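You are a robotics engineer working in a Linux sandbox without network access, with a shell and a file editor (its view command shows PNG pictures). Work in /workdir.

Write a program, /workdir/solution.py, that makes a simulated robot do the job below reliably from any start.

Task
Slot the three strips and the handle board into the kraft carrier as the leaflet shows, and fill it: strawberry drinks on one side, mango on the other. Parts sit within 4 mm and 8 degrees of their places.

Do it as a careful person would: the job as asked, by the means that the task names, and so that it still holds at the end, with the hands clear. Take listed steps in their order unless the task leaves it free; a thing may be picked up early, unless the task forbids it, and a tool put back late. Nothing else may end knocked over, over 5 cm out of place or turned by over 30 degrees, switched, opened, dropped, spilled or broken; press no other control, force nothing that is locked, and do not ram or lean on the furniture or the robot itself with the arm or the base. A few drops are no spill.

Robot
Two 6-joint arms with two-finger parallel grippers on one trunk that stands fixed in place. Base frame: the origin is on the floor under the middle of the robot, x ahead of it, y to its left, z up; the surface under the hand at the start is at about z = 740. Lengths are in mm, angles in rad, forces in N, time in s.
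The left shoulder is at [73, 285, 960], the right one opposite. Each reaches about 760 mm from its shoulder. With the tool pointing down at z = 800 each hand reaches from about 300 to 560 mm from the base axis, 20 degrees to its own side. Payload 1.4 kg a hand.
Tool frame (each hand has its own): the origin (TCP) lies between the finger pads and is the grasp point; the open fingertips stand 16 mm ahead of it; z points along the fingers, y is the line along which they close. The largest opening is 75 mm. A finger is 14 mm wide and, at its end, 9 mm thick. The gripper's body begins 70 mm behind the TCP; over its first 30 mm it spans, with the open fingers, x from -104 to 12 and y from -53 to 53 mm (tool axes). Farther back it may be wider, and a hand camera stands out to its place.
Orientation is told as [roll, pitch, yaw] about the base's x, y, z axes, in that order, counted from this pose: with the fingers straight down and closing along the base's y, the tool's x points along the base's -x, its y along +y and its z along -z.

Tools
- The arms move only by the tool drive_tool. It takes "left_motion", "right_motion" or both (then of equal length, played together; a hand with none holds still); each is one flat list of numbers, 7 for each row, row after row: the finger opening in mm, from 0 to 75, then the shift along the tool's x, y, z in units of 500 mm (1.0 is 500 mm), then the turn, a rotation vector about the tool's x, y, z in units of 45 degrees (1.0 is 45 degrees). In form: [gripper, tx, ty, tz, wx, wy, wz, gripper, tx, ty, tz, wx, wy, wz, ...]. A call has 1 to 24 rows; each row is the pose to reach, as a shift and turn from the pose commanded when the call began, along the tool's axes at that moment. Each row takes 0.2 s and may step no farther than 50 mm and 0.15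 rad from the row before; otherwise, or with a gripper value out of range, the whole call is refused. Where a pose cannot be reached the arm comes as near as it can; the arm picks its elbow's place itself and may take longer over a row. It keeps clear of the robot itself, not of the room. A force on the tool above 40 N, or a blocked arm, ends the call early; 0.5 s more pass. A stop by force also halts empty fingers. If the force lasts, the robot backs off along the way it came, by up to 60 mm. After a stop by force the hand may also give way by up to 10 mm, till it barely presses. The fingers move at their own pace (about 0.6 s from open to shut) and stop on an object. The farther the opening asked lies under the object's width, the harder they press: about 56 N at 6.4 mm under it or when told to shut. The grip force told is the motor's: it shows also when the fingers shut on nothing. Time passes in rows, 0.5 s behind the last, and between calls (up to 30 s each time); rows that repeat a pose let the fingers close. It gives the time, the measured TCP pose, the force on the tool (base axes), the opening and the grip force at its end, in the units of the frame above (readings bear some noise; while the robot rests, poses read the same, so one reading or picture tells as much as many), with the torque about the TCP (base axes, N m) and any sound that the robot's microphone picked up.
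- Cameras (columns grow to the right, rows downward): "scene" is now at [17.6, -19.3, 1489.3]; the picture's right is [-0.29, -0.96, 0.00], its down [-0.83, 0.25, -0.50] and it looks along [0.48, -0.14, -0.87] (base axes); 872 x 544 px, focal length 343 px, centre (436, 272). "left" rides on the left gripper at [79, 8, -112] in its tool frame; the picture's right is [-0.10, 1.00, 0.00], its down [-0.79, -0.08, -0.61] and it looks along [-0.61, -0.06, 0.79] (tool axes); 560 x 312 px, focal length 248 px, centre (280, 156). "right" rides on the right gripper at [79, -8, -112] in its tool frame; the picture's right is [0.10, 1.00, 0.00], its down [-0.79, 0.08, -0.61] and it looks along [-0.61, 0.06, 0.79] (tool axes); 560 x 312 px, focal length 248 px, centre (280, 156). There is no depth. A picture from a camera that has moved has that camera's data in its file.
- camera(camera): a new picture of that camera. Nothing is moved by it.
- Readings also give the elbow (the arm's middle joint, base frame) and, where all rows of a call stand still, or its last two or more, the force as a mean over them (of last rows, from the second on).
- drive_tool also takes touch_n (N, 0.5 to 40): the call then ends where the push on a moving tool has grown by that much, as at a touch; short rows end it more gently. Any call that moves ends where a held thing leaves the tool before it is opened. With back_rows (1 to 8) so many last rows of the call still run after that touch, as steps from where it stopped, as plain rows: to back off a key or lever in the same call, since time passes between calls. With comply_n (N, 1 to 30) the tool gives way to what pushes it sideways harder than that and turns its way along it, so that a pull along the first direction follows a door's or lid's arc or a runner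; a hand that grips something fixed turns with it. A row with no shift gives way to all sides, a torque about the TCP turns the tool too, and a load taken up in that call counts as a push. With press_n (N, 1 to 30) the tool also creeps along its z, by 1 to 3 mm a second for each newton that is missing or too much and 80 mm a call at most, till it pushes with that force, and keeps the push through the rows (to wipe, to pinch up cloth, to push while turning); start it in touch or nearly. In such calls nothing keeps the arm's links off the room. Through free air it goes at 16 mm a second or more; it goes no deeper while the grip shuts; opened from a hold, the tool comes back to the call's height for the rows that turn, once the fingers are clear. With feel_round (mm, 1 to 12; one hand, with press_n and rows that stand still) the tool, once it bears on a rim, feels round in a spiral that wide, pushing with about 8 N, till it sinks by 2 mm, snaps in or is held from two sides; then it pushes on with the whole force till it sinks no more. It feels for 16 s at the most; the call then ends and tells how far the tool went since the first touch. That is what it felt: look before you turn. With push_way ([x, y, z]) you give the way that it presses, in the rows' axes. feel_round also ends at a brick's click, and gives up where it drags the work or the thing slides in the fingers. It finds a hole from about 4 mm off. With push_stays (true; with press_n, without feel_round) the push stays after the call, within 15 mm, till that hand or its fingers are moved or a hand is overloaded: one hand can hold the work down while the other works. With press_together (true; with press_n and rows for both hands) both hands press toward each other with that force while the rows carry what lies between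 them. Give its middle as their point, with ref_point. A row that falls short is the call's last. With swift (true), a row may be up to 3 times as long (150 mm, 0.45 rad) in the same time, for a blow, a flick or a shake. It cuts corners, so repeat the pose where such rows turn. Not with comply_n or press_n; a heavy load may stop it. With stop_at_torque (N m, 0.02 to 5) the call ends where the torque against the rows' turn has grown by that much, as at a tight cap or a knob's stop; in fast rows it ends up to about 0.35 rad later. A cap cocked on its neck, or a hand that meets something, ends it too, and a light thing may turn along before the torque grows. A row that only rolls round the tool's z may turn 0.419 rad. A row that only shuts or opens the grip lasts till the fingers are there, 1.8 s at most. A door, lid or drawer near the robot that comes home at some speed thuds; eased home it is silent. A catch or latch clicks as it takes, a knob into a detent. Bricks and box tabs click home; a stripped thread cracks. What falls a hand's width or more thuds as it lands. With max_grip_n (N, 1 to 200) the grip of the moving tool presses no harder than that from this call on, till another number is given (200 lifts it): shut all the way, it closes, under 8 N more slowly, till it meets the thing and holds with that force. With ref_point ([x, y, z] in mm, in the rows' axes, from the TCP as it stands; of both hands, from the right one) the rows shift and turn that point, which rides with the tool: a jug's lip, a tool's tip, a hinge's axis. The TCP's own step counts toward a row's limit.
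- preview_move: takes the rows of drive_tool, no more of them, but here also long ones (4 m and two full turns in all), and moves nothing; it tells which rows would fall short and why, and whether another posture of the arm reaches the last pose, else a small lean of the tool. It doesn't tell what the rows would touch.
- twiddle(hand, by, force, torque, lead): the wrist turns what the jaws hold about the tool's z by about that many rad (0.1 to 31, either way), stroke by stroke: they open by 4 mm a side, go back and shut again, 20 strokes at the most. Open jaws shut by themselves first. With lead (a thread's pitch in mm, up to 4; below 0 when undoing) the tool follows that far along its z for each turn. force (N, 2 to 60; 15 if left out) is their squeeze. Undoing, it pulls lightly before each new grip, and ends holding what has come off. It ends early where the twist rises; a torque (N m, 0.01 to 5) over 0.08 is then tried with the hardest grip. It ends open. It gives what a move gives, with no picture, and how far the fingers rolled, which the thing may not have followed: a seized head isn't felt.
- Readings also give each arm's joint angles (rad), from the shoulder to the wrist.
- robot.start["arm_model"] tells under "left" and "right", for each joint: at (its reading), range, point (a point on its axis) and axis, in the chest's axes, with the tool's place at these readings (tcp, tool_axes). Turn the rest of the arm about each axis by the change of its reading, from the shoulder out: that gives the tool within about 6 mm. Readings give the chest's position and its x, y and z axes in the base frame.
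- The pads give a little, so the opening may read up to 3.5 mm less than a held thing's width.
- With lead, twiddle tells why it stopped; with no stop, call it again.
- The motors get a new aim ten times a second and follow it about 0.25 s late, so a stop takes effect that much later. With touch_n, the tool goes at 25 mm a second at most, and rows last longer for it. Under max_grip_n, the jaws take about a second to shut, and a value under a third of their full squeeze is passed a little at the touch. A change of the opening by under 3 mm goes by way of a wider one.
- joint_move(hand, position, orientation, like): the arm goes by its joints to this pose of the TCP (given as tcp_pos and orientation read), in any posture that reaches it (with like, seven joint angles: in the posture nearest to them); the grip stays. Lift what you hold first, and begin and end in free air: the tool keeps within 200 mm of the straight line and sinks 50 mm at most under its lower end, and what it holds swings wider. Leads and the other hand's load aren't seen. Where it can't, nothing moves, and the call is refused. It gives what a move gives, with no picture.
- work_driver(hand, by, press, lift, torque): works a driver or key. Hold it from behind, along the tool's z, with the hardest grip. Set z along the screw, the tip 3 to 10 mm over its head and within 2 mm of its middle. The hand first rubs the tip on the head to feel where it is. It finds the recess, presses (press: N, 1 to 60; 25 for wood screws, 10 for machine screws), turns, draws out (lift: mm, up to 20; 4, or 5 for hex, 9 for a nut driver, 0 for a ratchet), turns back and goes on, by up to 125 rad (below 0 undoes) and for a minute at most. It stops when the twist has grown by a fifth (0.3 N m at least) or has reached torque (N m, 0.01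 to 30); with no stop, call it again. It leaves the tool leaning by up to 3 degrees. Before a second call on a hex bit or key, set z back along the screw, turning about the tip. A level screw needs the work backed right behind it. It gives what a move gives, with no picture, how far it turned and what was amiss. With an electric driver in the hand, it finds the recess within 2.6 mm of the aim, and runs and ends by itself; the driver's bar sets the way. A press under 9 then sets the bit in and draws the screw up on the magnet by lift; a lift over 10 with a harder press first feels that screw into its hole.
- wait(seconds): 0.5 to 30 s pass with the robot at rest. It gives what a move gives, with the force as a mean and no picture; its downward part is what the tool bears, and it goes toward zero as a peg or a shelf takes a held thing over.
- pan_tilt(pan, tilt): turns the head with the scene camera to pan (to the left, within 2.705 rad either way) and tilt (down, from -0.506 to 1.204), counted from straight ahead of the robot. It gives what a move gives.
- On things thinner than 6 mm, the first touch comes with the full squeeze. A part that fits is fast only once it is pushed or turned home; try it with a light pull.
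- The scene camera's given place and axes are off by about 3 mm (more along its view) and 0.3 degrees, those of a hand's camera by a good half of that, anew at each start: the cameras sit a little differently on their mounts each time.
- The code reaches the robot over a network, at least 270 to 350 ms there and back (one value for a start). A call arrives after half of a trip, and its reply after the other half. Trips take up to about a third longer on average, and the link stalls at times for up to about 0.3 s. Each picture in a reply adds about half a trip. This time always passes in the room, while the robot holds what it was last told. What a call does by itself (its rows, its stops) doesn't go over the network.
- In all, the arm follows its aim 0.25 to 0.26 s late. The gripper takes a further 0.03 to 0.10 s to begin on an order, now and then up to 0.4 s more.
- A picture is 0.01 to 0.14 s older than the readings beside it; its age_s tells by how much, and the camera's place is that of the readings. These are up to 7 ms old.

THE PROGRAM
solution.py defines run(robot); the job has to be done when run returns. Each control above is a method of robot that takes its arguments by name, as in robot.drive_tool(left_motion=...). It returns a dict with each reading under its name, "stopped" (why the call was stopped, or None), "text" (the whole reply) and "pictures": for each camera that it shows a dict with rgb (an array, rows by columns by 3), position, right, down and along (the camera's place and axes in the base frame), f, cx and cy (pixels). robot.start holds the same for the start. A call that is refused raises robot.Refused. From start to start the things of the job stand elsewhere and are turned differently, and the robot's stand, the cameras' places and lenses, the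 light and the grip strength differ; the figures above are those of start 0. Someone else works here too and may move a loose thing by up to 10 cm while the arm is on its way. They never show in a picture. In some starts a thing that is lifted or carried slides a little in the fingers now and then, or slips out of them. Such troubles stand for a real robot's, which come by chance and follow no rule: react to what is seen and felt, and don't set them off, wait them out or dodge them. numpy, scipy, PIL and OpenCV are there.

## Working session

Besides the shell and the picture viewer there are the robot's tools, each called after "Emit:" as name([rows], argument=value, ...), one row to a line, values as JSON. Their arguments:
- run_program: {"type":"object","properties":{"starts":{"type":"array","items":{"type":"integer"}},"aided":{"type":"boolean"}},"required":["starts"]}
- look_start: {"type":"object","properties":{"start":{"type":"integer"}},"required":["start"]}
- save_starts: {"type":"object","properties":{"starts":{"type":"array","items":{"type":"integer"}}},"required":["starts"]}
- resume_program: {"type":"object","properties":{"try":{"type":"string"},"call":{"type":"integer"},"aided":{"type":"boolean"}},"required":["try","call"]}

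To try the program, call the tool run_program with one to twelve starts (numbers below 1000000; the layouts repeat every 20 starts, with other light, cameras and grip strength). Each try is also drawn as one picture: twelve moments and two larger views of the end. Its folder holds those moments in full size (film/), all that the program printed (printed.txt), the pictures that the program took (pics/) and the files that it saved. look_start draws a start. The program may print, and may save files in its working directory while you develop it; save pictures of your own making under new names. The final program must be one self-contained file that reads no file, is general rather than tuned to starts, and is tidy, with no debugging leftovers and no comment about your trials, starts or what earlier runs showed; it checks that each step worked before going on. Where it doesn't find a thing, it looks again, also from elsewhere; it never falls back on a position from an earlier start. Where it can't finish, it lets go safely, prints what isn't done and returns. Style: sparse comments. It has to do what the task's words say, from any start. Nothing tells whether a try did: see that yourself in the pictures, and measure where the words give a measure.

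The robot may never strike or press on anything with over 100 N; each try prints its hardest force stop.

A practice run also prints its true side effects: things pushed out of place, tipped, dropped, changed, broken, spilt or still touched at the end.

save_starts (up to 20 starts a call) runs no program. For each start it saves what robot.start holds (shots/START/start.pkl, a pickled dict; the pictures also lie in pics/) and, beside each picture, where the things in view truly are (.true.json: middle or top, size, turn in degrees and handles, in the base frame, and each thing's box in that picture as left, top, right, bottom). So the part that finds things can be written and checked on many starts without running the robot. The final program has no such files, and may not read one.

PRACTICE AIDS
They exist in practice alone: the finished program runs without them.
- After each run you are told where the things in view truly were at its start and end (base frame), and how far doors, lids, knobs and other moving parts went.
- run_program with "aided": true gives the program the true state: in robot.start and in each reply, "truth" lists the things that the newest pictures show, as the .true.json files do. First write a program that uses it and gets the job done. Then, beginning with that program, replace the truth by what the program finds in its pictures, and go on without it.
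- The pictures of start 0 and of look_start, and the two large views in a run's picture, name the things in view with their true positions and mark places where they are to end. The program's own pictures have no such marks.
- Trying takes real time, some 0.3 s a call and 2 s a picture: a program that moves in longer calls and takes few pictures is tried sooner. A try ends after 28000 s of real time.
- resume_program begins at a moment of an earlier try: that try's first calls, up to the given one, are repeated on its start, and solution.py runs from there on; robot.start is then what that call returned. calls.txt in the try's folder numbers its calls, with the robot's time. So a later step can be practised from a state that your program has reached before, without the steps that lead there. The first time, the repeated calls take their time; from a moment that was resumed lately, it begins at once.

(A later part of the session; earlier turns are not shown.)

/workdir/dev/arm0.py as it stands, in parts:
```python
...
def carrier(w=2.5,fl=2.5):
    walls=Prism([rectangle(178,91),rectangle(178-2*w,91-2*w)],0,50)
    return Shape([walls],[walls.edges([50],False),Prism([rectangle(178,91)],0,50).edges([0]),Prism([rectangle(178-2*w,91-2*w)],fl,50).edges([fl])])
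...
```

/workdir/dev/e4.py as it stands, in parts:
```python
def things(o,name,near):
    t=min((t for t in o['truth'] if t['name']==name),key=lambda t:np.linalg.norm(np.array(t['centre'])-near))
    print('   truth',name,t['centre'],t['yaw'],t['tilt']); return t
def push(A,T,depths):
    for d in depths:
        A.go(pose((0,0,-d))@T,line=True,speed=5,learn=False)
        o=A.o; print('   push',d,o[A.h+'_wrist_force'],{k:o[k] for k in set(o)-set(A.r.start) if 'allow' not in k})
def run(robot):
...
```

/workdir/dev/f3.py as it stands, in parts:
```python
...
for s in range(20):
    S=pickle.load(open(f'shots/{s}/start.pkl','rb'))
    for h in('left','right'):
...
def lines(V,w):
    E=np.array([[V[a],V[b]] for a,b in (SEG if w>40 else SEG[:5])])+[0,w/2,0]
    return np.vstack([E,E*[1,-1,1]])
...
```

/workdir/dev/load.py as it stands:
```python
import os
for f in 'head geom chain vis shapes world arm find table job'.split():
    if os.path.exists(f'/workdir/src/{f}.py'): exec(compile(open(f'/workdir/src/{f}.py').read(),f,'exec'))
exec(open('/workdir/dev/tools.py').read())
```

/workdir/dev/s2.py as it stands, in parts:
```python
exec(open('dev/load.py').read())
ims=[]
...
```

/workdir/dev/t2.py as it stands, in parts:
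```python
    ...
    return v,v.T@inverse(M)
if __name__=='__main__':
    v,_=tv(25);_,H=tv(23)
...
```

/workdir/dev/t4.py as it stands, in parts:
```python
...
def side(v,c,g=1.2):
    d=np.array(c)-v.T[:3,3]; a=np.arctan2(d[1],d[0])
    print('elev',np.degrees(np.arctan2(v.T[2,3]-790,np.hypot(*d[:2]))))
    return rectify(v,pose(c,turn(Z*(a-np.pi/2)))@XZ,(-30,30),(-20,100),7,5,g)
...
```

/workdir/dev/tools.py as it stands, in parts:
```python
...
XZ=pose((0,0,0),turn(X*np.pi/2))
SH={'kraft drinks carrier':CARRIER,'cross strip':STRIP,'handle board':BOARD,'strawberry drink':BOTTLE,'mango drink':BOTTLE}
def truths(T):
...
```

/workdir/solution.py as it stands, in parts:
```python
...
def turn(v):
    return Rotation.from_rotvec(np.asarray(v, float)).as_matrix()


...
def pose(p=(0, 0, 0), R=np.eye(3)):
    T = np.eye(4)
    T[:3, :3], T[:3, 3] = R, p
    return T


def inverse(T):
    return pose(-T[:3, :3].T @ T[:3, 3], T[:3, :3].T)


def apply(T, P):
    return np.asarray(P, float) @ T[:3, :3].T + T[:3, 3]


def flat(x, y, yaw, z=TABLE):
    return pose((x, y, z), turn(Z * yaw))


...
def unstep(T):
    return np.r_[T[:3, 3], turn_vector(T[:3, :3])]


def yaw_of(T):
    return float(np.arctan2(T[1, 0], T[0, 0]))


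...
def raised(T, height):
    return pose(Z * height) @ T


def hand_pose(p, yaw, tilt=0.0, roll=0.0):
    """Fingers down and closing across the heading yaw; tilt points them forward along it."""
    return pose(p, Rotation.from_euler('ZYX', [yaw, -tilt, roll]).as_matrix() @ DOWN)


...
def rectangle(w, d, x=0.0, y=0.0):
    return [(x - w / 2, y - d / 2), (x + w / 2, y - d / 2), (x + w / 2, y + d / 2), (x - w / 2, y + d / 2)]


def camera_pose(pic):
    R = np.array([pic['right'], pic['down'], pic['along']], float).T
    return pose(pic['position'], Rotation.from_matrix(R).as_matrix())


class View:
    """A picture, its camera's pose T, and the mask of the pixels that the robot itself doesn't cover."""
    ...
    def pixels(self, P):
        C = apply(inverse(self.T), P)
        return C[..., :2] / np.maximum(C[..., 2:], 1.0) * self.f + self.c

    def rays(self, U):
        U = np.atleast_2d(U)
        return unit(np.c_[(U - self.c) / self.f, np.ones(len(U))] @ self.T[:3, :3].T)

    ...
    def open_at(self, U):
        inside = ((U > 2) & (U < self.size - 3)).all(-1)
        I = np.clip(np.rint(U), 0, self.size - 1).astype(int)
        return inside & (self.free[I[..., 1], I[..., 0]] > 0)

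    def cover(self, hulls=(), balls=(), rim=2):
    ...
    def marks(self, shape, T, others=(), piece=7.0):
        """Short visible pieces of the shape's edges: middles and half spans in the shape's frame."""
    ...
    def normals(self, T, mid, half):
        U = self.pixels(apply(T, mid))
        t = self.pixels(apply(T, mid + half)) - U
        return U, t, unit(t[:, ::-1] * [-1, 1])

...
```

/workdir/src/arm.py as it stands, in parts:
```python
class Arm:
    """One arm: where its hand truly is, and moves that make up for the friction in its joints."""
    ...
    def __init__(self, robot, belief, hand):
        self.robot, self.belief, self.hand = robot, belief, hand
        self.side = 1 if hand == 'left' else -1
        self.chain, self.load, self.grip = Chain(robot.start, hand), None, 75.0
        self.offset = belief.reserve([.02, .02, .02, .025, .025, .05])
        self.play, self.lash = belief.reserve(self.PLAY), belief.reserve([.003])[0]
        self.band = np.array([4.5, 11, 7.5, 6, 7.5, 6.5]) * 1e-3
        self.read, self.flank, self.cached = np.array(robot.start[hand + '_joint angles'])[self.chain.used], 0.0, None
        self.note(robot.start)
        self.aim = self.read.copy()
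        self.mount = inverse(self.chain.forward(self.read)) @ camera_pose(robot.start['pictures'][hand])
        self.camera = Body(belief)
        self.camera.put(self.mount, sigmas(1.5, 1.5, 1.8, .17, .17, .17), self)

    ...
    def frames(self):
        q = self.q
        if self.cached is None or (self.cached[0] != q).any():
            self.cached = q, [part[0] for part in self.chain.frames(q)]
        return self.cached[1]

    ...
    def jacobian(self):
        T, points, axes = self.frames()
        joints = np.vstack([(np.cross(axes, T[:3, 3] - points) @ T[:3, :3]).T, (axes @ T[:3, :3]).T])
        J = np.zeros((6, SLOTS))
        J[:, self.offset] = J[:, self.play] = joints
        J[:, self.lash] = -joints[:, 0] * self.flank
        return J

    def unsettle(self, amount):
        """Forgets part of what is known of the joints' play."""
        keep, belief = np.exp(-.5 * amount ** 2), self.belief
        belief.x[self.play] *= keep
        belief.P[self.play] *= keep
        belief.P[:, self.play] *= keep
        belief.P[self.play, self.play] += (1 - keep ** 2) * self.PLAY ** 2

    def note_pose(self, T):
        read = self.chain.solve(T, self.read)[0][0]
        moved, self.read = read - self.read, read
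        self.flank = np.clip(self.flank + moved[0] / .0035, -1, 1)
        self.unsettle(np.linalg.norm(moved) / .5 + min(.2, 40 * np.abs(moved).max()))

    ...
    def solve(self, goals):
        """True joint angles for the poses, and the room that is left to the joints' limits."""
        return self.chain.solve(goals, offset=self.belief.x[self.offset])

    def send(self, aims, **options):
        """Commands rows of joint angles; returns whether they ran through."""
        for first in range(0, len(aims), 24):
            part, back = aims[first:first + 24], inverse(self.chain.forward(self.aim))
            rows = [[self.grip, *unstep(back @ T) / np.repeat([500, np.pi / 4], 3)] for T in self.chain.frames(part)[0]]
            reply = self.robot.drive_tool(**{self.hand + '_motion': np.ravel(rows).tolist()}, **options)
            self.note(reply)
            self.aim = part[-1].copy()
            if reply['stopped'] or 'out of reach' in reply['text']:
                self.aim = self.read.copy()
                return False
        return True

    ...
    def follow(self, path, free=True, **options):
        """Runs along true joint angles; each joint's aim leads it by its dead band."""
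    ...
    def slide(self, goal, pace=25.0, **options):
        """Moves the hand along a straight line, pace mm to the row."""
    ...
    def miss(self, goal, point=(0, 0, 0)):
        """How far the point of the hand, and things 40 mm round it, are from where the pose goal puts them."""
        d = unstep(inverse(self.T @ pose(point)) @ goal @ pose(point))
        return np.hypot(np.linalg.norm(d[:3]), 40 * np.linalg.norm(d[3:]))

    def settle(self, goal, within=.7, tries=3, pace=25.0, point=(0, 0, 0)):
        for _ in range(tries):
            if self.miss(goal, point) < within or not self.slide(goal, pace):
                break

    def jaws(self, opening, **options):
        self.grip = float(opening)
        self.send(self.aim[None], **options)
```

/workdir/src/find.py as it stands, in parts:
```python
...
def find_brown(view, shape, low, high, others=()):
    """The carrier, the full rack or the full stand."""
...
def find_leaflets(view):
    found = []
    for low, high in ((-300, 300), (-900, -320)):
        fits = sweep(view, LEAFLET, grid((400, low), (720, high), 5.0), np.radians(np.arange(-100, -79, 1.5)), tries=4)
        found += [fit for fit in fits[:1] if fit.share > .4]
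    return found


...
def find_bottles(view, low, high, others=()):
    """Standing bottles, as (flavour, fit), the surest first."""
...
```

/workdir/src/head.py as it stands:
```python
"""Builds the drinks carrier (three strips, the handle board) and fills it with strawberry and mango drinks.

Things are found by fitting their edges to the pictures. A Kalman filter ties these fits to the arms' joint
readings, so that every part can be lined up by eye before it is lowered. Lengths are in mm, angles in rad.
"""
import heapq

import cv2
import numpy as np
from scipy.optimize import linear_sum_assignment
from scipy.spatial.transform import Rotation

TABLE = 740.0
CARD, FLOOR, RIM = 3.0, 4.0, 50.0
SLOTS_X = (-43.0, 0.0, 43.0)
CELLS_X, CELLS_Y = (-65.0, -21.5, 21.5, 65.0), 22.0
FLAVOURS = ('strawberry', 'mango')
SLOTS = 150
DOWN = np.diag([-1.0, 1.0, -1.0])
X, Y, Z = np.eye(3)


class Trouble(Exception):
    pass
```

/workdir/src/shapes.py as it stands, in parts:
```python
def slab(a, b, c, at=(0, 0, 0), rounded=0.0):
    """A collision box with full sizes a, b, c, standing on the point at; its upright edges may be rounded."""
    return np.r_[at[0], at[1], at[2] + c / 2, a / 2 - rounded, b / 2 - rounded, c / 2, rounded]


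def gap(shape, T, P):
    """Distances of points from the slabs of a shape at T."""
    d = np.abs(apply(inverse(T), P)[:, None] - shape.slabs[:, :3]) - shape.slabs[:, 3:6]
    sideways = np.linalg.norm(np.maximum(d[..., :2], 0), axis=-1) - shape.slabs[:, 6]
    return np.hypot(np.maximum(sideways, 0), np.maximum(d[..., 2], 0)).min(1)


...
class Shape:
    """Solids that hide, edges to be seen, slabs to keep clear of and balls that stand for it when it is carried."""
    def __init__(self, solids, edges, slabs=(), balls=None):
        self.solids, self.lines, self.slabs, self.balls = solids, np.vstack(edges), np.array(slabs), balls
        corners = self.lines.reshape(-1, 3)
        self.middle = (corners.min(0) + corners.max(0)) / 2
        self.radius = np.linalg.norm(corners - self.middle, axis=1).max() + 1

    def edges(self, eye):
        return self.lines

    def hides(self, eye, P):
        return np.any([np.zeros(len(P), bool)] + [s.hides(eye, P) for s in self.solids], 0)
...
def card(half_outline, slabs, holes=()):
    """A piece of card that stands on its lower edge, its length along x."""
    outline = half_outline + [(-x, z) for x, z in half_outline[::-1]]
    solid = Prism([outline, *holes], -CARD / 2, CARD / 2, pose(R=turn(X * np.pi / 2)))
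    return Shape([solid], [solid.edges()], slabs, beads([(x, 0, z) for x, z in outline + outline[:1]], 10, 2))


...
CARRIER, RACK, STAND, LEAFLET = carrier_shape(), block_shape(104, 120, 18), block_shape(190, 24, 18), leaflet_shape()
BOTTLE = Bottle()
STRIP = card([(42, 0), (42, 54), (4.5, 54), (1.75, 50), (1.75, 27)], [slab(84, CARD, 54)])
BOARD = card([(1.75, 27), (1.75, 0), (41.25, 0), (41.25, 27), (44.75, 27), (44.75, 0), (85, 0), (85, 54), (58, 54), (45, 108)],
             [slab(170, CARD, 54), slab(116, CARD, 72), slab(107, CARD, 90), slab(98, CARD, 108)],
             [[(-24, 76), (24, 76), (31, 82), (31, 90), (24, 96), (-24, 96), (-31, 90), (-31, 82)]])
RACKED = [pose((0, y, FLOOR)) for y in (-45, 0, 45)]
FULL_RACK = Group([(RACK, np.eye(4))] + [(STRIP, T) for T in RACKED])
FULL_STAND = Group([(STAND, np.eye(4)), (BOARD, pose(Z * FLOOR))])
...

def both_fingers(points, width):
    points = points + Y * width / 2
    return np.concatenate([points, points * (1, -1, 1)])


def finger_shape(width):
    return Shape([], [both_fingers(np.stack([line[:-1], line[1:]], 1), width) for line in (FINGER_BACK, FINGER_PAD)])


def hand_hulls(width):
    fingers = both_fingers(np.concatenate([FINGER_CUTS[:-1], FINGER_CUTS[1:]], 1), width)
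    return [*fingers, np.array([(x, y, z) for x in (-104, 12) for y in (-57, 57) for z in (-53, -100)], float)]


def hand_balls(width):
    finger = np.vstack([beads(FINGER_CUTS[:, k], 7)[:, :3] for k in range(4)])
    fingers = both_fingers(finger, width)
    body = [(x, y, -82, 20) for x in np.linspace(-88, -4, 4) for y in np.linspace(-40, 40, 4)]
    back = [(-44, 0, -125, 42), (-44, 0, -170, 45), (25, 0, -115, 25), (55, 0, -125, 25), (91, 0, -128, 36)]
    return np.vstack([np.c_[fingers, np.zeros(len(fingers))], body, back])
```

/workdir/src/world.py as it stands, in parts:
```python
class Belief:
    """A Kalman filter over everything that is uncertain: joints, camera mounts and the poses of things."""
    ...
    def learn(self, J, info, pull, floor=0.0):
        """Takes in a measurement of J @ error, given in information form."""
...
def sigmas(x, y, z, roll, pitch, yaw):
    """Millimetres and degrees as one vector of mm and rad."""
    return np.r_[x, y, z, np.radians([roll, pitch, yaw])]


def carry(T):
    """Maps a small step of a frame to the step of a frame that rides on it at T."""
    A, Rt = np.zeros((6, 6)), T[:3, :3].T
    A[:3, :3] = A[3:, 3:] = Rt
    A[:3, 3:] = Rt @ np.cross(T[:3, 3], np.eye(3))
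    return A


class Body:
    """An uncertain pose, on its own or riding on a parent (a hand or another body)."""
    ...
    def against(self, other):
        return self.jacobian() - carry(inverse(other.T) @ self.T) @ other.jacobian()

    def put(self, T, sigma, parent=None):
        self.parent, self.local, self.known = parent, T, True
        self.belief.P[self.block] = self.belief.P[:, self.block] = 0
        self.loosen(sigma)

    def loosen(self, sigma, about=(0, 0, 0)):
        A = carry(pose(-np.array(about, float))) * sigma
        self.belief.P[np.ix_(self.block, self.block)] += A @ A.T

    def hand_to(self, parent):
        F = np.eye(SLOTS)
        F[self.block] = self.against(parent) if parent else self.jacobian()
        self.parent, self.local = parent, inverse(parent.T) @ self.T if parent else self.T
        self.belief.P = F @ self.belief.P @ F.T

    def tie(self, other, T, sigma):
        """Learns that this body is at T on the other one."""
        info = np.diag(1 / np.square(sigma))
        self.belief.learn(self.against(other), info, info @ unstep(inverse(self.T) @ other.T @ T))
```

```bash
cd /workdir; sed -i 's/^SLOTS = 150/STATES = 160/' src/head.py; sed -i 's/\bSLOTS\b/STATES/g' src/world.py src/arm.py
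python - <<'E'
s=open('/workdir/src/arm.py').read()
s=s.replace('''self.camera = Body(belief)
''','''self.camera, self.fingers = Body(belief), Body(belief)
        self.fingers.put(np.eye(4), np.zeros(6), self)
''')
s=s.replace('''    def unsettle(''','''    def bulk(self, q):
        """Balls (x, y, z, radius) round the links and the hand, for each posture."""
        T, points, _ = self.chain.frames(q)
        links = [points[:, i] + (points[:, i + 1] - points[:, i]) * t
                 for i, n in enumerate((1, 4, 4, 1, 1)) for t in np.arange(n) / n]
        hand = carried(T, hand_bulk(self.width))
        return np.concatenate([np.dstack([np.stack(links, 1), np.full((len(T), len(links)), 48)]), hand], 1)

    def unsettle(''')
open('/workdir/src/arm.py','w').write(s)
s=open('/workdir/src/shapes.py').read()
s+='''

def hand_bulk(width):
    body = [(x, y, -78, 36) for x in (-76, -16) for y in (-30, 30)]
    fingers = both_fingers(np.array([(-5, 2, 0), (-18, 8, -32), (-50, 8, -45)]), width)
    return np.vstack([body, np.c_[fingers, [16, 25, 25] * 2], WRIST])


def carried(T, balls):
    """The balls as each of the poses T carries them."""
    P = balls[:, :3] @ T[:, :3, :3].transpose(0, 2, 1) + T[:, None, :3, 3]
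    return np.dstack([P, np.broadcast_to(balls[:, 3], P.shape[:2])])
'''
s=s.replace('''    back = [(-44, 0, -125, 42), (-44, 0, -170, 45), (25, 0, -115, 25), (55, 0, -125, 25), (91, 0, -128, 36)]
''','').replace("body, back])","body, WRIST])").replace('''

def both_fingers''','''WRIST = np.array([(-44, 0, -125, 42), (25, 0, -115, 25), (55, 0, -125, 25), (91, 0, -128, 36)])


def both_fingers''')
open('/workdir/src/shapes.py','w').write(s)
E
cat > src/table.py <<'E'


class Station:
    """The robot and the things on its table: looking at them, and moving between them."""
    MARGIN = 18.0
    CLUTTER = TABLE + 88
    TRUNK = Shape([], [np.zeros((1, 2, 3))], [slab(110, 110, 1600, rounded=55)])

    def __init__(self, robot):
        self.robot, self.belief, self.things = robot, Belief(), []
        self.arms = [Arm(robot, self.belief, hand) for hand in ('left', 'right')]
        self.head, self.head_given = Body(self.belief), camera_pose(robot.start['pictures']['scene'])
        self.head.put(self.head_given, sigmas(3, 3, 4, .35, .35, .35))
        self.random = np.random.default_rng(0)

    def thing(self, shape):
        self.things.append(Body(self.belief, shape))
        return self.things[-1]

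    def other(self, arm):
        return self.arms[arm is self.arms[0]]

    def standing(self, but=()):
        return [(thing.shape, thing.T) for thing in self.things if thing.known and thing not in but]

    def look(self, arm=None, masked=True):
        name = arm.hand if arm else 'scene'
        pic = self.robot.camera(camera=name)['pictures'][name]
        if arm:
            arm.note_pose(camera_pose(pic) @ inverse(arm.mount))
        else:
            self.head.local = camera_pose(pic) @ inverse(self.head_given) @ self.head.local
            self.head_given = camera_pose(pic)
        view = View(pic, arm.camera if arm else self.head)
        if masked:
            self.mask(view)
        return view

    def mask(self, view):
        view.T = view.camera.T
        for arm in self.arms:
            balls = () if view.camera is arm.camera else np.delete(arm.bulk(arm.q)[0], np.s_[11:-4], 0)
            view.cover([apply(arm.T, hull) for hull in hand_hulls(arm.width)], balls)

    def doubt(self, body, other):
        J = body.against(other)
        return J @ self.belief.P @ J.T

    def measure(self, view, body, need=.42, shape=None):
        """Fits the body to the picture and learns from it; returns whether it was seen there."""
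        shape = shape or body.shape
        hidden_by = [body] + [thing for thing in self.things if thing.parent is body and shape is not body.shape]
        about = carry(pose(-shape.middle))
        for rough in (True, False):
            view.T, S = view.camera.T, self.doubt(body, view.camera)
            root = np.linalg.cholesky(S + np.diag(sigmas(.2, .2, .2, .1, .1, .1) ** 2))
            spread = np.diag(carry(pose(shape.middle)) @ S @ carry(pose(shape.middle)).T)
            distance = np.linalg.norm(apply(body.T, shape.middle) - view.T[:3, 3])
            blur = view.f / distance * np.sqrt(spread[:3].sum() / 2 + shape.radius ** 2 * spread[3:].sum() / 6)
            if rough and blur < 2.2:
                continue
            if rough:
                fit = search(view, shape, body.T, root, self.standing(hidden_by), int(min(3 * blur + 3, 48)))
            else:
                fit = refine(view, shape, body.T, body.T, root, self.standing(hidden_by))
            if fit.share < need or fit.count < 8:
                return False
            floor = about * (sigmas(1, 1, 1, .5, .5, .5) if rough else sigmas(.15, .15, .2, .15, .15, .1) * max(1, distance / 250))
            self.belief.learn(body.against(view.camera), fit.info, fit.pull, floor @ floor.T)
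        view.T = view.camera.T
        return True

    def clearance(self, arm, q, width=None, load=None, but=()):
        """For each posture, the room to the things, above all clutter, and to the other arm."""
        T, bulk = arm.chain.frames(q)[0], arm.bulk(q)
        balls = hand_balls(arm.grip if width is None else width)
        load = load or (arm.load and (arm.load.shape, arm.load.local))
        if load:
            balls = np.vstack([balls, carried(load[1][None], load[0].balls)[0]])
        balls = np.concatenate([carried(T, balls), bulk[:, 7:11]], 1)
        P, r = balls[..., :3].reshape(-1, 3), balls[..., 3].ravel()
        lowest = P[:, 2] - r
        room = lowest - TABLE
        for shape, at in self.standing([*but, arm.load]) + [(self.TRUNK, np.eye(4))]:
            near = np.abs(apply(inverse(at), P) - shape.box[0]) < shape.box[1] + r[:, None] + 30
            near = near[:, 0] & near[:, 1] & near[:, 2]
            room[near] = np.minimum(room[near], gap(shape, at, P[near]) - r[near])
        apart = lambda a, b: (np.linalg.norm(a[:, :, None, :3] - b[:, None, :, :3], axis=-1)
                              - a[:, :, None, 3] - b[:, None, :, 3]).min((1, 2))
        other = self.other(arm)
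        arms = np.minimum(apart(bulk[:, 3:], other.bulk(other.q)) - 12, apart(bulk[:, 11:], bulk[:, :3]) + 15)
        return np.c_[np.minimum(room.reshape(len(T), -1).min(1), 30), lowest.reshape(len(T), -1).min(1) - self.CLUTTER, arms]

    def route(self, arm, goal):
        """Joint angles on a free way to the posture goal, or None."""
        ends = np.array([arm.q, goal])
        poses, at_ends = arm.chain.frames(ends)[0], self.clearance(arm, ends)

        def slack(q):
            away = np.linalg.norm(arm.chain.frames(q)[0][:, None, :3, 3] - poses[:, :3, 3], axis=2)
            need = np.minimum((at_ends - 1.5 + .3 * away[..., None]).min(1), self.MARGIN)
            return (self.clearance(arm, q) - need).min(1)

        def leg(a, b):
            return np.linspace(a, b, int(np.abs((b - a) * (1.5, 1.5, 1.2, 1, 1, .6)).max() / .045) + 2)[1:]

        if slack(leg(*ends)).min() >= 0:
            return ends
        lifted, room = arm.solve(np.array([raised(T, h) for T in poses for h in (25, 50, 80, 120)]))
        around = ends[0] + self.random.random((240, 1)).round(1) * (ends[1] - ends[0])
        around[:120] = np.repeat(ends, 60, 0)
        around += self.random.normal(size=around.shape) * (.1, .2, .2, .2, .05, .05) * self.random.uniform(.2, 1.5, (240, 1))
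        around = np.clip(around, arm.chain.low + .1, arm.chain.high - .1)
        nodes = np.vstack([lifted[room > .02], around[around[:, 2] > .45]])
        nodes = np.vstack([ends, nodes[slack(nodes) > 1]])
        cost = np.linalg.norm((nodes[:, None] - nodes) * (1.5, 1.5, 1.2, .7, .7, .3), axis=2)
        queue, came = [(0, 0, 0, 0)], {}
        for _ in range(500):
            while queue and queue[0][2] in came:
                heapq.heappop(queue)
            if not queue:
                break
            _, spent, i, before = heapq.heappop(queue)
            if i and slack(leg(nodes[before], nodes[i])).min() < 0:
                continue
            came[i] = before
            if i == 1:
                way = [1]
                while way[0]:
                    way.insert(0, came[way[0]])
                return nodes[way]
            for j in range(len(nodes)):
                heapq.heappush(queue, (spent + cost[i, j] + 1.5 * cost[j, 1], spent + cost[i, j] + .05, j, i))
        return None

    def travel(self, arm, goal):
        q, room = arm.solve(goal)
        if room[0] < 0:
            raise Trouble(f'the {arm.hand} hand cannot reach {goal[:3, 3].round()}')
        if self.clearance(arm, q)[0, 2] < self.MARGIN:
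            self.park(self.other(arm))
        way = self.route(arm, q[0])
        if way is None and not self.parked(self.other(arm)) and goal is not arm.rest:
            self.park(self.other(arm))
            way = self.route(arm, q[0])
        if way is None:
            raise Trouble(f'the {arm.hand} arm finds no free way to {goal[:3, 3].round()}')
        rows = []
        for a, b in zip(way, way[1:]):
            t = np.linspace(0, 1, int(np.abs((b - a) * (1.4, 1.4, 1.2, 1, 1, .8)).max() / .085) + 3)[1:, None]
            rows.append(a + (b - a) * (.4 * t + .3 * (1 - np.cos(np.pi * t))))
        if not arm.follow(np.vstack(rows)):
            self.check_load(arm)
            raise Trouble(f'the {arm.hand} arm was stopped on its way')
        self.check_load(arm)

    def check_load(self, arm):
        if arm.load and not arm.holding(arm.load.shape):
            raise Trouble('a part slipped out of the fingers')

    def parked(self, arm):
        return arm.miss(arm.rest) < 50

    def park(self, arm):
        if not self.parked(arm):
            self.travel(arm, arm.rest)

    def headroom(self, arm, T, low, high):
        """The greatest height between low and high up to which the hand can rise straight from T."""
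        heights = np.linspace(low, high, 8)
        reachable = np.cumprod(arm.solve(np.array([raised(T, h) for h in heights]))[1] > .025)
        return heights[max(reachable.sum() - 1, 0)]

    def viewpoint(self, arm, points, worth, distances=(170, 320), margin=25.0):
        """A free pose from which the hand's camera sees the points, the best by worth(view)."""
        n, middle = 900, points.mean(0)
        draw = lambda low, high: self.random.uniform(low, high, n)
        bearing = np.arctan2(*(middle - arm.chain.points[0])[1::-1])
        poses = np.array([hand_pose((0, 0, 0), *angles) for angles in zip(bearing + draw(-1.5, 1.5), draw(-.1, .8), draw(-.35, .35))])
        poses[:100] = arm.T @ np.array([pose(R=turn(v)) for v in self.random.normal(size=(100, 3)) * .1])
        view = View(self.robot.start['pictures'][arm.hand], arm.camera)
        view.cover([apply(arm.T, hull) for hull in hand_hulls(arm.width)], rim=6)
        view.T = arm.camera.local
        aims = view.T[:3, 3] + view.rays(np.c_[draw(90, 470), draw(50, 180)]) * draw(*distances)[:, None]
        poses[:, :3, 3] = middle - (poses[:, :3, :3] @ aims[..., None])[..., 0]
        poses[0] = arm.T
        U = view.pixels((points - poses[:, None, :3, 3]) @ poses[:, :3, :3])
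        poses = poses[(view.open_at(U).mean(1) > .7) & ((U > 8) & (U < view.size - 8)).all((1, 2))]
        q, room = arm.solve(poses)
        poses, q = poses[room > .12], q[room > .12]
        if len(q):
            poses = poses[(self.clearance(arm, q) > (margin, 20, self.MARGIN + 4)).all(1)]
        best = None
        for T in poses[:60]:
            view.T, view.free = T @ arm.camera.local, np.ones_like(view.free)
            other = self.other(arm)
            view.cover([apply(at, hull) for at, width in ((T, arm.width), (other.T, other.width))
                        for hull in hand_hulls(width)], np.delete(other.bulk(other.q)[0], np.s_[11:-4], 0))
            value = worth(view) + .4 * (arm.miss(T) < 1)
            if best is None or value > best[0]:
                best = value, T
        return best and best[1]

    def sharpness(self, view, body):
        """How well a picture from there would fix the body's pose: minus the log of the doubt that would be left."""
        mid, half = view.marks(body.shape, body.T, self.standing([body]), 10.0)
        J = view.jacobian(body.T, mid - 0, view.normals(body.T, mid, half)[2]) @ carry(pose(-body.shape.middle))
        J = J / np.repeat([1, body.shape.radius / 2], 3)
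        return -np.log(np.trace(np.linalg.inv(J.T @ J + np.eye(6) / 9)))
E
python - <<'E'
s=open('/workdir/src/shapes.py').read()
s=s.replace('''        self.radius = np.linalg.norm(corners - self.middle, axis=1).max() + 1
''','''        self.radius = np.linalg.norm(corners - self.middle, axis=1).max() + 1
        if len(slabs):
            reach = self.slabs[:, 3:6] + self.slabs[:, 6:] * (1, 1, 0)
            low, high = (self.slabs[:, :3] - reach).min(0), (self.slabs[:, :3] + reach).max(0)
            self.box = (low + high) / 2, (high - low) / 2
''')
open('/workdir/src/shapes.py','w').write(s)
s=open('/workdir/src/arm.py').read()
s=s.replace('''        self.offset = belief''','''        self.rest = hand_pose((235, 360 * self.side, 985), .3 * self.side, .1)
        self.offset = belief''')
s+='''
    def holding(self, shape):
        return 17 < self.width < 40 if shape is BOTTLE else .45 < self.width < 5
'''
open('/workdir/src/arm.py','w').write(s)
E
cat > src/job.py <<'E'


ON_TABLE = sigmas(8, 8, .2, .1, .1, 4)
NUDGED = sigmas(1, 1, 0, 0, 0, .6)
NEAR, FAR = (150, -520), (720, 350)


class Job(Station):
    def __init__(self, robot):
        super().__init__(robot)
        self.carrier, self.rack, self.stand = self.thing(CARRIER), self.thing(RACK), self.thing(STAND)
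        self.leaflets = [self.thing(LEAFLET) for _ in range(2)]
        self.strips, self.board = [self.thing(STRIP) for _ in range(3)], self.thing(BOARD)
        self.bottles = {flavour: [self.thing(BOTTLE) for _ in range(4)] for flavour in FLAVOURS}

    def set_down(self, body, fit):
        body.put(flat(*fit.T[:2, 3], yaw_of(fit.T)), ON_TABLE * ((1, 1, 1, 1, 1, .01) if body.shape is BOTTLE else 1))

    def survey(self):
        for arm in self.arms:
            self.park(arm)
        view = self.look()
        for leaflet, fit in zip(self.leaflets, find_leaflets(view)):
            self.set_down(leaflet, fit)
        for body, shape in ((self.carrier, CARRIER), (self.rack, FULL_RACK), (self.stand, FULL_STAND)):
            self.set_down(body, find_brown(view, shape, NEAR, FAR, self.standing()))
            if not self.measure(view, body, .35, shape):
                raise Trouble('not found')
        for strip, T in zip(self.strips, RACKED):
            strip.put(T, sigmas(1.5, .3, .2, 1.5, .2, .3), self.rack)
        self.board.put(pose(Z * FLOOR), sigmas(1.5, .3, .2, 1.5, .2, .2), self.stand)
        found = find_bottles(view, NEAR, FAR, self.standing())
        for flavour, bottles in self.bottles.items():
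            for bottle, fit in zip(bottles, [fit for kind, fit in found if kind == flavour and fit.share > .55]):
                self.set_down(bottle, fit)
                self.measure(view, bottle)

    def calibrate(self, arm):
        """Finds the hand's camera on its mount from the fingers, and the joints' errors from the carrier."""
        corners = apply(self.carrier.T, np.c_[rectangle(178, 91), np.full(4, RIM)])
        self.park(self.other(arm))
        self.travel(arm, self.viewpoint(arm, corners, lambda view: self.sharpness(view, self.carrier), (270, 380), 29))
        view = self.look(arm, masked=False)
        self.measure(view, arm.fingers, shape=finger_shape(arm.width))
        self.mask(view)
        self.measure(view, self.carrier)
        self.take_in(view)

    def take_in(self, view, but=()):
        """Measures whatever else the picture shows well."""
        for thing in self.things:
            if thing.known and thing.shape is not LEAFLET and thing not in but and thing is not self.carrier:
                U = view.pixels(apply(thing.T, thing.shape.middle))
                if view.open_at(U) and np.linalg.norm(thing.T[:3, 3] - view.T[:3, 3]) < 420:
                    self.measure(view, thing, .55)

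    def rate(self, arm, poses, width, but=()):
        """For each group of poses: the room to the joints' limits, and to the things round the first pose."""
        poses = np.array(poses)
        q, room = arm.solve(poses.reshape(-1, 4, 4))
        room, free = room.reshape(poses.shape[:2]).min(1), np.full(len(poses), -9.0)
        if (room > 0).any():
            free[room > 0] = self.clearance(arm, q[::poses.shape[1]][room > 0], width, but=but)[:, 0]
        return room, free

    def plan_card(self, card, seats):
        """The hand, its pose on the card, and which of the seats to take it to."""
        height, places = (51, (10,)) if card.shape is STRIP else (106, (-35, -18, 0, 15))
        grips, dislike = [], []
        for flip in (0, np.pi):
            for tilt in range(-10, 46, 5):
                for along in places:
                    grips.append(pose(R=turn(Z * flip)) @ hand_pose((along, 0, height), 0, np.radians(tilt)))
                    dislike.append(abs(tilt - 12) / 10 + abs(along) / 25)
        options = []
        for arm in self.arms:
            worth = lambda room, free: np.where((room > .02) & (free > 1), 25 * np.minimum(room, .2) + .4 * np.minimum(free, 10), -99)
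            pick = worth(*self.rate(arm, [[card.T @ G, raised(card.T @ G, 30)] for G in grips], 22, [card]))
            for seat in seats:
                T = self.carrier.T @ seat
                place = worth(*self.rate(arm, [[T @ G, raised(T @ G, 65)] for G in grips], 12, [card, self.carrier, *self.strips]))
                total = pick + place - dislike
                options.append((total.max(), arm, grips[total.argmax()], seat))
        best = max(options, key=lambda option: option[0])
        if best[0] < -50:
            raise Trouble('no hand reaches both a card and its place')
        return best[1:]

    def pick_card(self, arm, card, grip):
        holder = card.parent
        arm.grip = 22.0
        self.travel(arm, raised(card.T @ grip, self.headroom(arm, card.T @ grip, 30, 55)))
        for height in (20, 0):
            view = self.look(arm)
            self.measure(view, self.carrier)
            self.measure(view, holder)
            self.take_in(view, [holder])
            arm.settle(raised(card.T @ grip, height), 1.0)
        arm.jaws(0)
        self.take(arm, card)
        arm.slide(raised(arm.T, self.headroom(arm, arm.T, 25, 75)), 12)
        self.check_load(arm)

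    def take(self, arm, part):
        """Notes that the part now rides in the fingers, squared up between their pads."""
        part.hand_to(arm)
        arm.load = part
        if part.shape is BOTTLE:
            part.loosen(sigmas(.7, .7, .5, 1.5, 1.5, 0), Z * 81)
        else:
            L = part.local
            normal = Y * np.sign(L[1, 1])
            R = turn(np.cross(L[:3, 1], normal)) @ L[:3, :3]
            pinch = inverse(L)[:3, 3] * (1, 0, 1)
            part.loosen(sigmas(.4, 20, .4, 20, .6, 20), pinch)
            part.tie(arm, pose(-R @ pinch, R), sigmas(99, .15, 99, .25, 99, .25))
        arm.unsettle(.5)

    def watch(self, arm, part):
        """Brings the other hand to where its camera sees the part and the carrier from the side."""
        other = self.other(arm)
        points = np.vstack([apply(part.T, part.shape.lines[::5, 0]), apply(self.carrier.T, np.c_[rectangle(100, 80), np.full(4, RIM)])])
        T = self.viewpoint(other, points, lambda view: self.sharpness(view, part) + .5 * self.sharpness(view, self.carrier))
        if T is not None and other.miss(T) > 1:
            self.travel(other, T)
        return T is not None

    def sight(self, arm, part):
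        view = self.look(arm)
        return self.measure(view, self.carrier) and self.measure(view, part, .35)

    def aim(self, part, seat, height):
        return raised(self.carrier.T @ seat, height) @ inverse(part.local)

    def off(self, part, seat):
        return unstep(inverse(self.carrier.T @ seat) @ part.T)

    def line_up(self, arm, part, seat, height):
        for _ in range(4):
            arm.settle(self.aim(part, seat, height), .5, point=part.local[:3, 3])
            self.sight(arm, part)
            d = self.off(part, seat)
            if np.abs(d[:2]).max() < .45 and np.abs(d[3:]).max() < .012:
                break

    def lower(self, arm, part, seat, heights):
        """Lowers the part from stage to stage; returns whether nothing held it up."""
        for height in heights:
            arm.slide(self.aim(part, seat, height), 5, free=False)
            self.check_load(arm)
            if self.off(part, seat)[2] > max(height + 3, 1.8):
                return False
        return True

    def insert(self, arm, part, seat, stages, watched):
        hover = stages[0]
        self.travel(arm, self.aim(part, seat, hover + self.headroom(arm, self.aim(part, seat, hover), 5, 28)))
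        self.sight(arm, part)
        arm.slide(self.aim(part, seat, hover + 6))
        if watched and self.watch(arm, part):
            self.sight(self.other(arm), part)
        for attempt in range(5):
            self.line_up(arm, part, seat, hover)
            done = self.lower(arm, part, seat, stages[1:])
            self.carrier.loosen(NUDGED)
            if done:
                return
            part.loosen(sigmas(.3, .1, .5, .2, 1, .2), inverse(part.local)[:3, 3])
            self.sight(arm, part)
            if watched:
                self.sight(self.other(arm), part)
            arm.slide(raised(arm.T, hover - self.off(part, seat)[2]), 8, free=False)
        raise Trouble('a part would not go in')

    def release(self, arm, part, seat, opening, rise):
        arm.slide(arm.T, free=False)
        arm.jaws(opening)
        arm.load = None
        part.put(seat, sigmas(.6, .6, 1, 1, .7, .3) * ((1, 1, 1, 1, 1.4, .01) if part.shape is BOTTLE else (1, .4, 1, .7, 1, 1)), self.carrier)
        self.carrier.loosen(NUDGED)
        arm.unsettle(.5)
        arm.slide(raised(arm.T, self.headroom(arm, arm.T, *rise)), 12)
        return self.sight(arm, part)

    def move_card(self, card, seats, stages):
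        arm, grip, seat = self.plan_card(card, seats)
        self.pick_card(arm, card, grip)
        self.sight_load(arm)
        self.insert(arm, card, seat, stages, True)
        self.release(arm, card, seat, 14, (30, 60))

    def sight_load(self, arm):
        self.measure(self.look(arm), arm.load, .35)

    def build(self):
        for strip, x in zip(self.strips, SLOTS_X):
            if strip.parent is not self.carrier:
                self.move_card(strip, [pose((x, 0, FLOOR), turn(Z * a)) for a in (np.pi / 2, -np.pi / 2)], (50, 40, 32, 12, -2))
        if self.board.parent is not self.carrier:
            self.move_card(self.board, [pose(Z * FLOOR, turn(Z * a)) for a in (0, np.pi)], (58, 40, 30, 20, 10, -2))
E
cat > dev/harness.py <<'E'


import pickle, time, os, sys, traceback
np.set_printoptions(suppress=True, precision=1, linewidth=200)
LOG, PICS = open('trace.txt', 'w'), []
def say(*a): print(*a, file=LOG, flush=True)
def name(job, b):
    for k, v in vars(job).items():
        if v is b: return k
        if isinstance(v, list) and any(x is b for x in v) and k != 'things': return k[:-1] + str([x is b for x in v].index(True))
    for k, v in job.bottles.items():
        if b in v: return k[0] + str(v.index(b))
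    return 'fingers'
def six(d): return '[%.2f %.2f %.2f | %.1f %.1f %.1f]' % (*d[:3], *np.degrees(d[3:]))
class Spy:
    def __init__(s, r): s.r, s.start, s.Refused, s.n, s.last = r, r.start, r.Refused, 0, None
    def __getattr__(s, k):
        def f(**a):
            o = getattr(s.r, k)(**a); s.n += 1; s.last = o
            if k == 'camera': s.pic = o
            elif o['stopped'] or 'out of reach' in o['text']:
                say('   !!', s.n, o['stopped'], [l for l in o['text'].split('\n') if 'reach' in l]); print('call', s.n, 'stopped:', o['stopped'])
            return o
        return f
FITS = []
def spy(cls, fn, after):
    old = getattr(cls, fn)
    def f(*a, **k):
        r = old(*a, **k); after(r, *a, **k); return r
    setattr(cls, fn, f)
def before(cls, fn, pre):
    old = getattr(cls, fn)
    def f(*a, **k):
        pre(*a, **k); return old(*a, **k)
    setattr(cls, fn, f)
_refine, _search = refine, search
def refine(*a, **k):
    f = _refine(*a, **k); FITS.append(f); return f
def search(*a, **k):
    n = len(FITS); f = _search(*a, **k); del FITS[n:]; FITS.append(f); return f
def on_look(v, job, arm=None, **k):
    o = job.robot.pic; hand = arm.hand if arm else 'scene'
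    v.entry = dict(pic=o['pictures'][hand], hand=hand, truth=o.get('truth'), call=job.robot.n); PICS.append(v.entry); snap(job, v)
    say(' look', len(PICS) - 1, hand, 'call', job.robot.n)
def snap(job, v):
    v.entry.update(T=v.camera.T, free=np.packbits(v.free), things=[(name(job, b), b.T) for b in job.things if b.known], arms=[(a.T, a.width) for a in job.arms])
_measure = Station.measure
def measure(job, v, b, *a, **k):
    FITS.clear(); T0 = inverse(v.camera.T) @ b.T; ok = _measure(job, v, b, *a, **k); snap(job, v)
    m = pose(b.shape.middle) if b.shape else np.eye(4)
    say('    ', name(job, b), 'ok' if ok else 'FAIL', ' '.join('%.2f/%d' % (f.share, f.count) for f in FITS), six(unstep(inverse(T0 @ m) @ inverse(v.camera.T) @ b.T @ m)) if ok else '')
    return ok
Station.measure = measure
spy(Station, 'look', on_look)
spy(Station, 'travel', lambda r, j, arm, goal: say(' travel', arm.hand, goal[:3, 3], 'yaw %.0f tilt %.0f' % (np.degrees(np.arctan2(-goal[0, 1], goal[1, 1])), np.degrees(np.arcsin(goal[2, 0]))), 'miss %.1f' % arm.miss(goal)))
spy(Arm, 'slide', lambda r, arm, goal, *a, **k: say('  slide', arm.hand, goal[:3, 3], 'err', arm.T[:3, 3] - goal[:3, 3], '%.1f°' % np.degrees(np.linalg.norm(unstep(inverse(goal) @ arm.T)[3:])), 'F', arm.robot.last[arm.hand + '_wrist_force'], 'w', arm.width))
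spy(Arm, 'jaws', lambda r, arm, w, **k: say('  jaws', arm.hand, w, '->', arm.width))
spy(Job, 'off', lambda r, *a: say('   off', six(r)))
def checkpoint(job):
    r = job.robot
    for x in (job, *job.arms): x.robot = None
    shapes = [b.shape for b in job.things]
    for b in job.things: b.shape = [k for k in ('CARRIER', 'RACK', 'STAND', 'LEAFLET', 'STRIP', 'BOARD', 'BOTTLE') if globals()[k] is b.shape][0]
    class P(pickle.Pickler):
        def persistent_id(s, o): return o.__name__ if isinstance(o, type) and globals().get(o.__name__) is o and o.__module__.startswith('<') else None
    P(open('state%d.pkl' % r.n, 'wb')).dump((job, r.start))
    for b, s in zip(job.things, shapes): b.shape = s
    for x in (job, *job.arms): x.robot = r
    say('CHECKPOINT', r.n, 'time', r.last and r.last.get('time'), 'cpu %.0f' % time.process_time())
def restore(path, robot):
    class U(pickle.Unpickler):
        def persistent_load(s, k): return globals()[k]
    job, robot.start = U(open(path, 'rb')).load()
    for b in job.things: b.shape = globals()[b.shape]
    for x in (job, *job.arms): x.robot = robot
    return job
def finish(job):
    for e in PICS: e['pic'] = dict(e['pic'], rgb=cv2.imencode('.png', e['pic']['rgb'][..., :3])[1])
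    pickle.dump(PICS, open('pics.pkl', 'wb'))
    for a in job.arms: say(a.hand, 'offset', job.belief.x[a.offset] * 1e3, 'lash %.1f' % (job.belief.x[a.lash] * 1e3), 'band', a.band * 1e3)
E
cat > dev/e6.py <<'E'
before(Job,'move_card',lambda j,c,*a: (checkpoint(j),say('==== MOVE',name(j,c))))
def run(robot):
    job=Job(Spy(robot))
    try:
        job.survey()
        for arm in job.arms[::-1]: job.calibrate(arm)
        job.build(); checkpoint(job)
    finally: finish(job)
E
cat > mk.sh <<'E'
#!/bin/bash
cd /workdir; cat src/{head,geom,chain,vis,shapes,world,arm,find,table,job}.py "$@" > solution.py; python -m py_compile solution.py
E
chmod +x mk.sh; ./mk.sh dev/harness.py dev/e6.py
cat > dev/p1.py <<'E'
exec(open('dev/load.py').read())
class R: pass
def layout(s):
    r=R(); r.start=pickle.load(open(f'shots/{s}/start.pkl','rb')); j=Job(r)
    txt=open('tmp/all.txt').read().split('===== ')[s+1].split('\n')[1:]; n={}
    for l in txt:
        if '[' not in l: continue
        nm=l[:l.index('[')].strip(); c=eval(l[l.index('['):l.index(']')+1]); yaw=np.radians(float(l.split()[-2])); k=n[nm]=n.get(nm,-1)+1
        if nm=='kraft drinks carrier': j.carrier.put(flat(*c[:2],yaw),ON_TABLE)
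        if nm=='cross strip':
            j.strips[k].put(flat(*c[:2],yaw,744),ON_TABLE)
            if k==1: j.rack.put(flat(*c[:2],yaw),ON_TABLE)
        if nm=='handle board': j.board.put(flat(*c[:2],yaw,744),ON_TABLE); j.stand.put(flat(*c[:2],yaw),ON_TABLE); j.leaflets[0].put(flat(c[0]+38,c[1]-130,yaw),ON_TABLE); j.leaflets[1].put(flat(c[0]+35,c[1]-680,yaw),ON_TABLE)
        if nm.endswith('drink'): j.bottles[nm.split()[0]][k].put(flat(*c[:2],0),ON_TABLE)
    for a in j.arms: a.read=a.solve(a.rest)[0][0]
    return j
def desc(a,T): return '%s y%.0f t%.0f r%.2f'%(a.hand[0],np.degrees(np.arctan2(-T[0,1],T[1,1])),np.degrees(np.arcsin(T[2,0])),a.solve(T)[1][0])
if __name__=='__main__':
  for s in range(20):
    j=layout(s); out=[]; t0=time.time()
    for c,seats in [(j.strips[k],[pose((x,0,FLOOR),turn(Z*a)) for a in (np.pi/2,-np.pi/2)]) for k,x in enumerate(SLOTS_X)]+[(j.board,[pose(Z*FLOOR,turn(Z*a)) for a in (0,np.pi)])]:
        try:
            a,G,seat=j.plan_card(c,seats); out.append(desc(a,c.T@G)+'>'+desc(a,j.carrier.T@seat@G)[2:]+(' a%.0f'%G[0,3] if c is j.board else '')); c.put(seat,ON_TABLE,j.carrier)
        except Trouble as e: out.append('NONE')
    print(s,' | '.join(out),'%.1f'%(time.time()-t0))
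E
python dev/p1.py
```

```text
0 l y-90 t-10 r0.76>y-0 t-10 r0.45 | l y-90 t-10 r0.65>y-0 t-10 r0.33 | l y-90 t-20 r0.58>y-0 t-20 r0.31 | l y-90 t-35 r0.28>y-90 t-35 r0.59 a0 1.2
1 l y-90 t-10 r0.63>y-1 t-10 r0.80 | l y-90 t-10 r0.80>y-1 t-10 r0.72 | l y-90 t-10 r0.83>y-1 t-10 r0.63 | l y-90 t-10 r0.55>y-91 t-10 r0.69 a0 1.4
2 l y-90 t-10 r0.77>y3 t-10 r0.60 | l y-90 t-10 r0.74>y3 t-10 r0.53 | l y-90 t-10 r0.62>y3 t-10 r0.43 | l y-90 t-15 r0.26>y-87 t-15 r0.55 a0 1.2
3 l y-90 t-10 r0.55>y2 t-10 r0.82 | l y-90 t-10 r0.72>y2 t-10 r0.74 | l y-90 t-10 r0.78>y2 t-10 r0.65 | l y-90 t-10 r0.61>y-88 t-10 r0.71 a0 1.2
4 r y90 t-10 r0.39>y134 t-10 r0.38 | r y90 t-10 r0.26>y134 t-10 r0.37 | l y-90 t-20 r0.66>y-46 t-20 r0.37 | r y90 t-30 r0.26>y44 t-30 r0.88 a0 0.8
5 l y-90 t-10 r0.69>y3 t-10 r0.30 | r y90 t-20 r0.26>y3 t-20 r0.67 | r y90 t-30 r0.24>y3 t-30 r0.83 | l y-90 t-40 r0.26>y-87 t-40 r0.54 a0 1.2
6 l y-90 t-10 r0.55>y-0 t-10 r0.82 | l y-90 t-10 r0.72>y-0 t-10 r0.75 | l y-90 t-10 r0.78>y-0 t-10 r0.67 | l y-90 t-10 r0.61>y-90 t-10 r0.73 a0 1.2
7 l y-90 t-10 r0.76>y-1 t-10 r0.67 | l y-90 t-10 r0.87>y-1 t-10 r0.58 | l y-90 t-10 r0.78>y-1 t-10 r0.47 | l y-90 t-10 r0.48>y-91 t-10 r0.56 a0 1.6
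8 l y-90 t-10 r0.81>y-14 t-10 r0.39 | l y-90 t-10 r0.70>y-14 t-10 r0.32 | l y-90 t-15 r0.60>y-14 t-15 r0.33 | l y-90 t-25 r0.27>y-104 t-25 r0.41 a0 1.5
9 l y-90 t-10 r0.82>y-0 t-10 r0.61 | l y-90 t-10 r0.82>y-0 t-10 r0.52 | l y-90 t-10 r0.72>y-0 t-10 r0.42 | l y-90 t-10 r0.39>y-90 t-10 r0.50 a0 1.3
10 l y-90 t-10 r0.87>y18 t-10 r0.57 | l y-90 t-10 r0.80>y18 t-10 r0.43 | r y90 t-10 r0.28>y18 t-10 r0.82 | l y-90 t-10 r0.37>y-72 t-10 r0.38 a0 1.1
11 l y-90 t-10 r0.81>y1 t-10 r0.49 | l y-90 t-10 r0.70>y1 t-10 r0.38 | l y-90 t-15 r0.60>y1 t-15 r0.31 | l y-90 t-25 r0.26>y-89 t-25 r0.52 a0 1.1
12 l y-90 t-10 r0.87>y-0 t-10 r0.62 | l y-90 t-10 r0.80>y-0 t-10 r0.50 | l y-90 t-10 r0.71>y-0 t-10 r0.36 | l y-90 t-10 r0.37>y-90 t-10 r0.47 a0 1.2
13 l y-90 t-10 r0.86>y1 t-10 r0.65 | l y-90 t-10 r0.77>y1 t-10 r0.56 | l y-90 t-10 r0.66>y1 t-10 r0.43 | l y-90 t-10 r0.30>y-89 t-10 r0.53 a0 1.1
14 l y-90 t-10 r0.87>y-0 t-10 r0.51 | l y-90 t-10 r0.80>y-0 t-10 r0.37 | r y90 t-10 r0.28>y0 t-10 r0.88 | l y-90 t-10 r0.37>y-90 t-10 r0.34 a0 1.0
15 r y90 t-10 r0.49>y36 t-10 r0.84 | l y-90 t-10 r0.80>y-144 t-10 r0.46 | l y-90 t-10 r0.71>y-144 t-10 r0.60 | l y-90 t-10 r0.37>y-54 t-10 r0.40 a0 1.0
16 l y-90 t-10 r0.77>y1 t-10 r0.69 | l y-90 t-10 r0.74>y1 t-10 r0.62 | l y-90 t-10 r0.62>y1 t-10 r0.54 | l y-90 t-15 r0.26>y-89 t-15 r0.64 a0 1.1
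17 l y-90 t-15 r0.72>y-96 t-15 r0.33 | l y-90 t-10 r0.78>y-96 t-10 r0.44 | l y-90 t-10 r0.74>y-96 t-10 r0.56 | l y90 t-10 r0.24>y-6 t-10 r0.41 a0 1.1
18 l y-90 t-10 r0.76>y-13 t-10 r0.65 | l y-90 t-10 r0.87>y-13 t-10 r0.57 | l y-90 t-10 r0.78>y-13 t-10 r0.47 | l y-90 t-10 r0.48>y-103 t-10 r0.55 a0 1.2
19 l y-90 t-10 r0.64>y-2 t-10 r0.29 | l y-90 t-20 r0.56>y-2 t-20 r0.32 | l y-90 t-30 r0.46>y-2 t-30 r0.31 | NONE 1.2
```

```bash
cd /workdir; sed -i 's/np.degrees(np.arcsin(goal\[2, 0\]))/-np.degrees(np.arcsin(goal[2, 0]))/' dev/harness.py; sed -i 's/np.degrees(np.arcsin(T\[2,0\]))/-np.degrees(np.arcsin(T[2,0]))/' dev/p1.py; ./mk.sh dev/harness.py dev/e6.py
```

```text
(no output)
```

Emit:
run_program(starts=[1], aided=true)

```text
start 1: the program ran to its end; ended at 249 s after 140 calls; force stops 0; side effects: none; picture: runs/010_start1/film.png
truly, at the start (base frame, mm): kraft drinks carrier middle [290.0, 20.0, 765.0], turned -91.0 degrees; cross strip middle [270.0, 185.0, 771.0], turned -90.0 degrees; cross strip middle [315.0, 185.0, 771.0], turned -90.0 degrees; cross strip middle [360.0, 185.0, 771.0], turned -90.0 degrees; handle board middle [437.0, 130.0, 798.0], turned -90.0 degrees; strawberry drink middle [392.0, -19.0, 782.0], turned 147.0 degrees; strawberry drink middle [410.0, -266.0, 782.0], turned 19.0 degrees; strawberry drink middle [249.0, -268.0, 782.0], turned -4.0 degrees; strawberry drink middle [426.0, -92.0, 782.0], turned -103.0 degrees; mango drink middle [257.0, -146.0, 782.0], turned -68.0 degrees; mango drink middle [332.0, -158.0, 782.0], turned -66.0 degrees; mango drink middle [335.0, -273.0, 782.0], turned -16.0 degrees; mango drink middle [406.0, -153.0, 782.0], turned 4.0 degrees; narrow hub middle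 [415.0, -400.0, 793.0], turned -90.0 degrees; double-sided tape roll middle [295.0, -375.0, 752.0], turned -90.0 degrees; leaflet middle [578.0, -7.0, 873.0], turned -90.0 degrees
truly, at the end (base frame, mm): kraft drinks carrier middle [287.0, 27.0, 765.0], turned -90.0 degrees; cross strip middle [287.0, 70.0, 771.0], turned 0.0 degrees; cross strip middle [287.0, 27.0, 771.0], turned 0.0 degrees; cross strip middle [287.0, -17.0, 771.0], turned 0.0 degrees; handle board middle [287.0, 27.0, 798.0], turned -91.0 degrees; strawberry drink middle [392.0, -19.0, 782.0], turned 147.0 degrees; strawberry drink middle [410.0, -266.0, 782.0], turned 19.0 degrees; strawberry drink middle [249.0, -268.0, 782.0], turned -4.0 degrees; strawberry drink middle [426.0, -92.0, 782.0], turned -103.0 degrees; mango drink middle [257.0, -146.0, 782.0], turned -68.0 degrees; mango drink middle [332.0, -158.0, 782.0], turned -66.0 degrees; mango drink middle [335.0, -273.0, 782.0], turned -16.0 degrees; mango drink middle [406.0, -153.0, 782.0], turned 4.0 degrees; leaflet middle [578.0, -7.0, 873.0], turned -90.0 degrees; narrow hub middle [415.0, -400.0, 793.0], turned -90.0 degrees; double-sided tape roll middle [295.0, -375.0, 752.0], turned -90.0 degrees
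```

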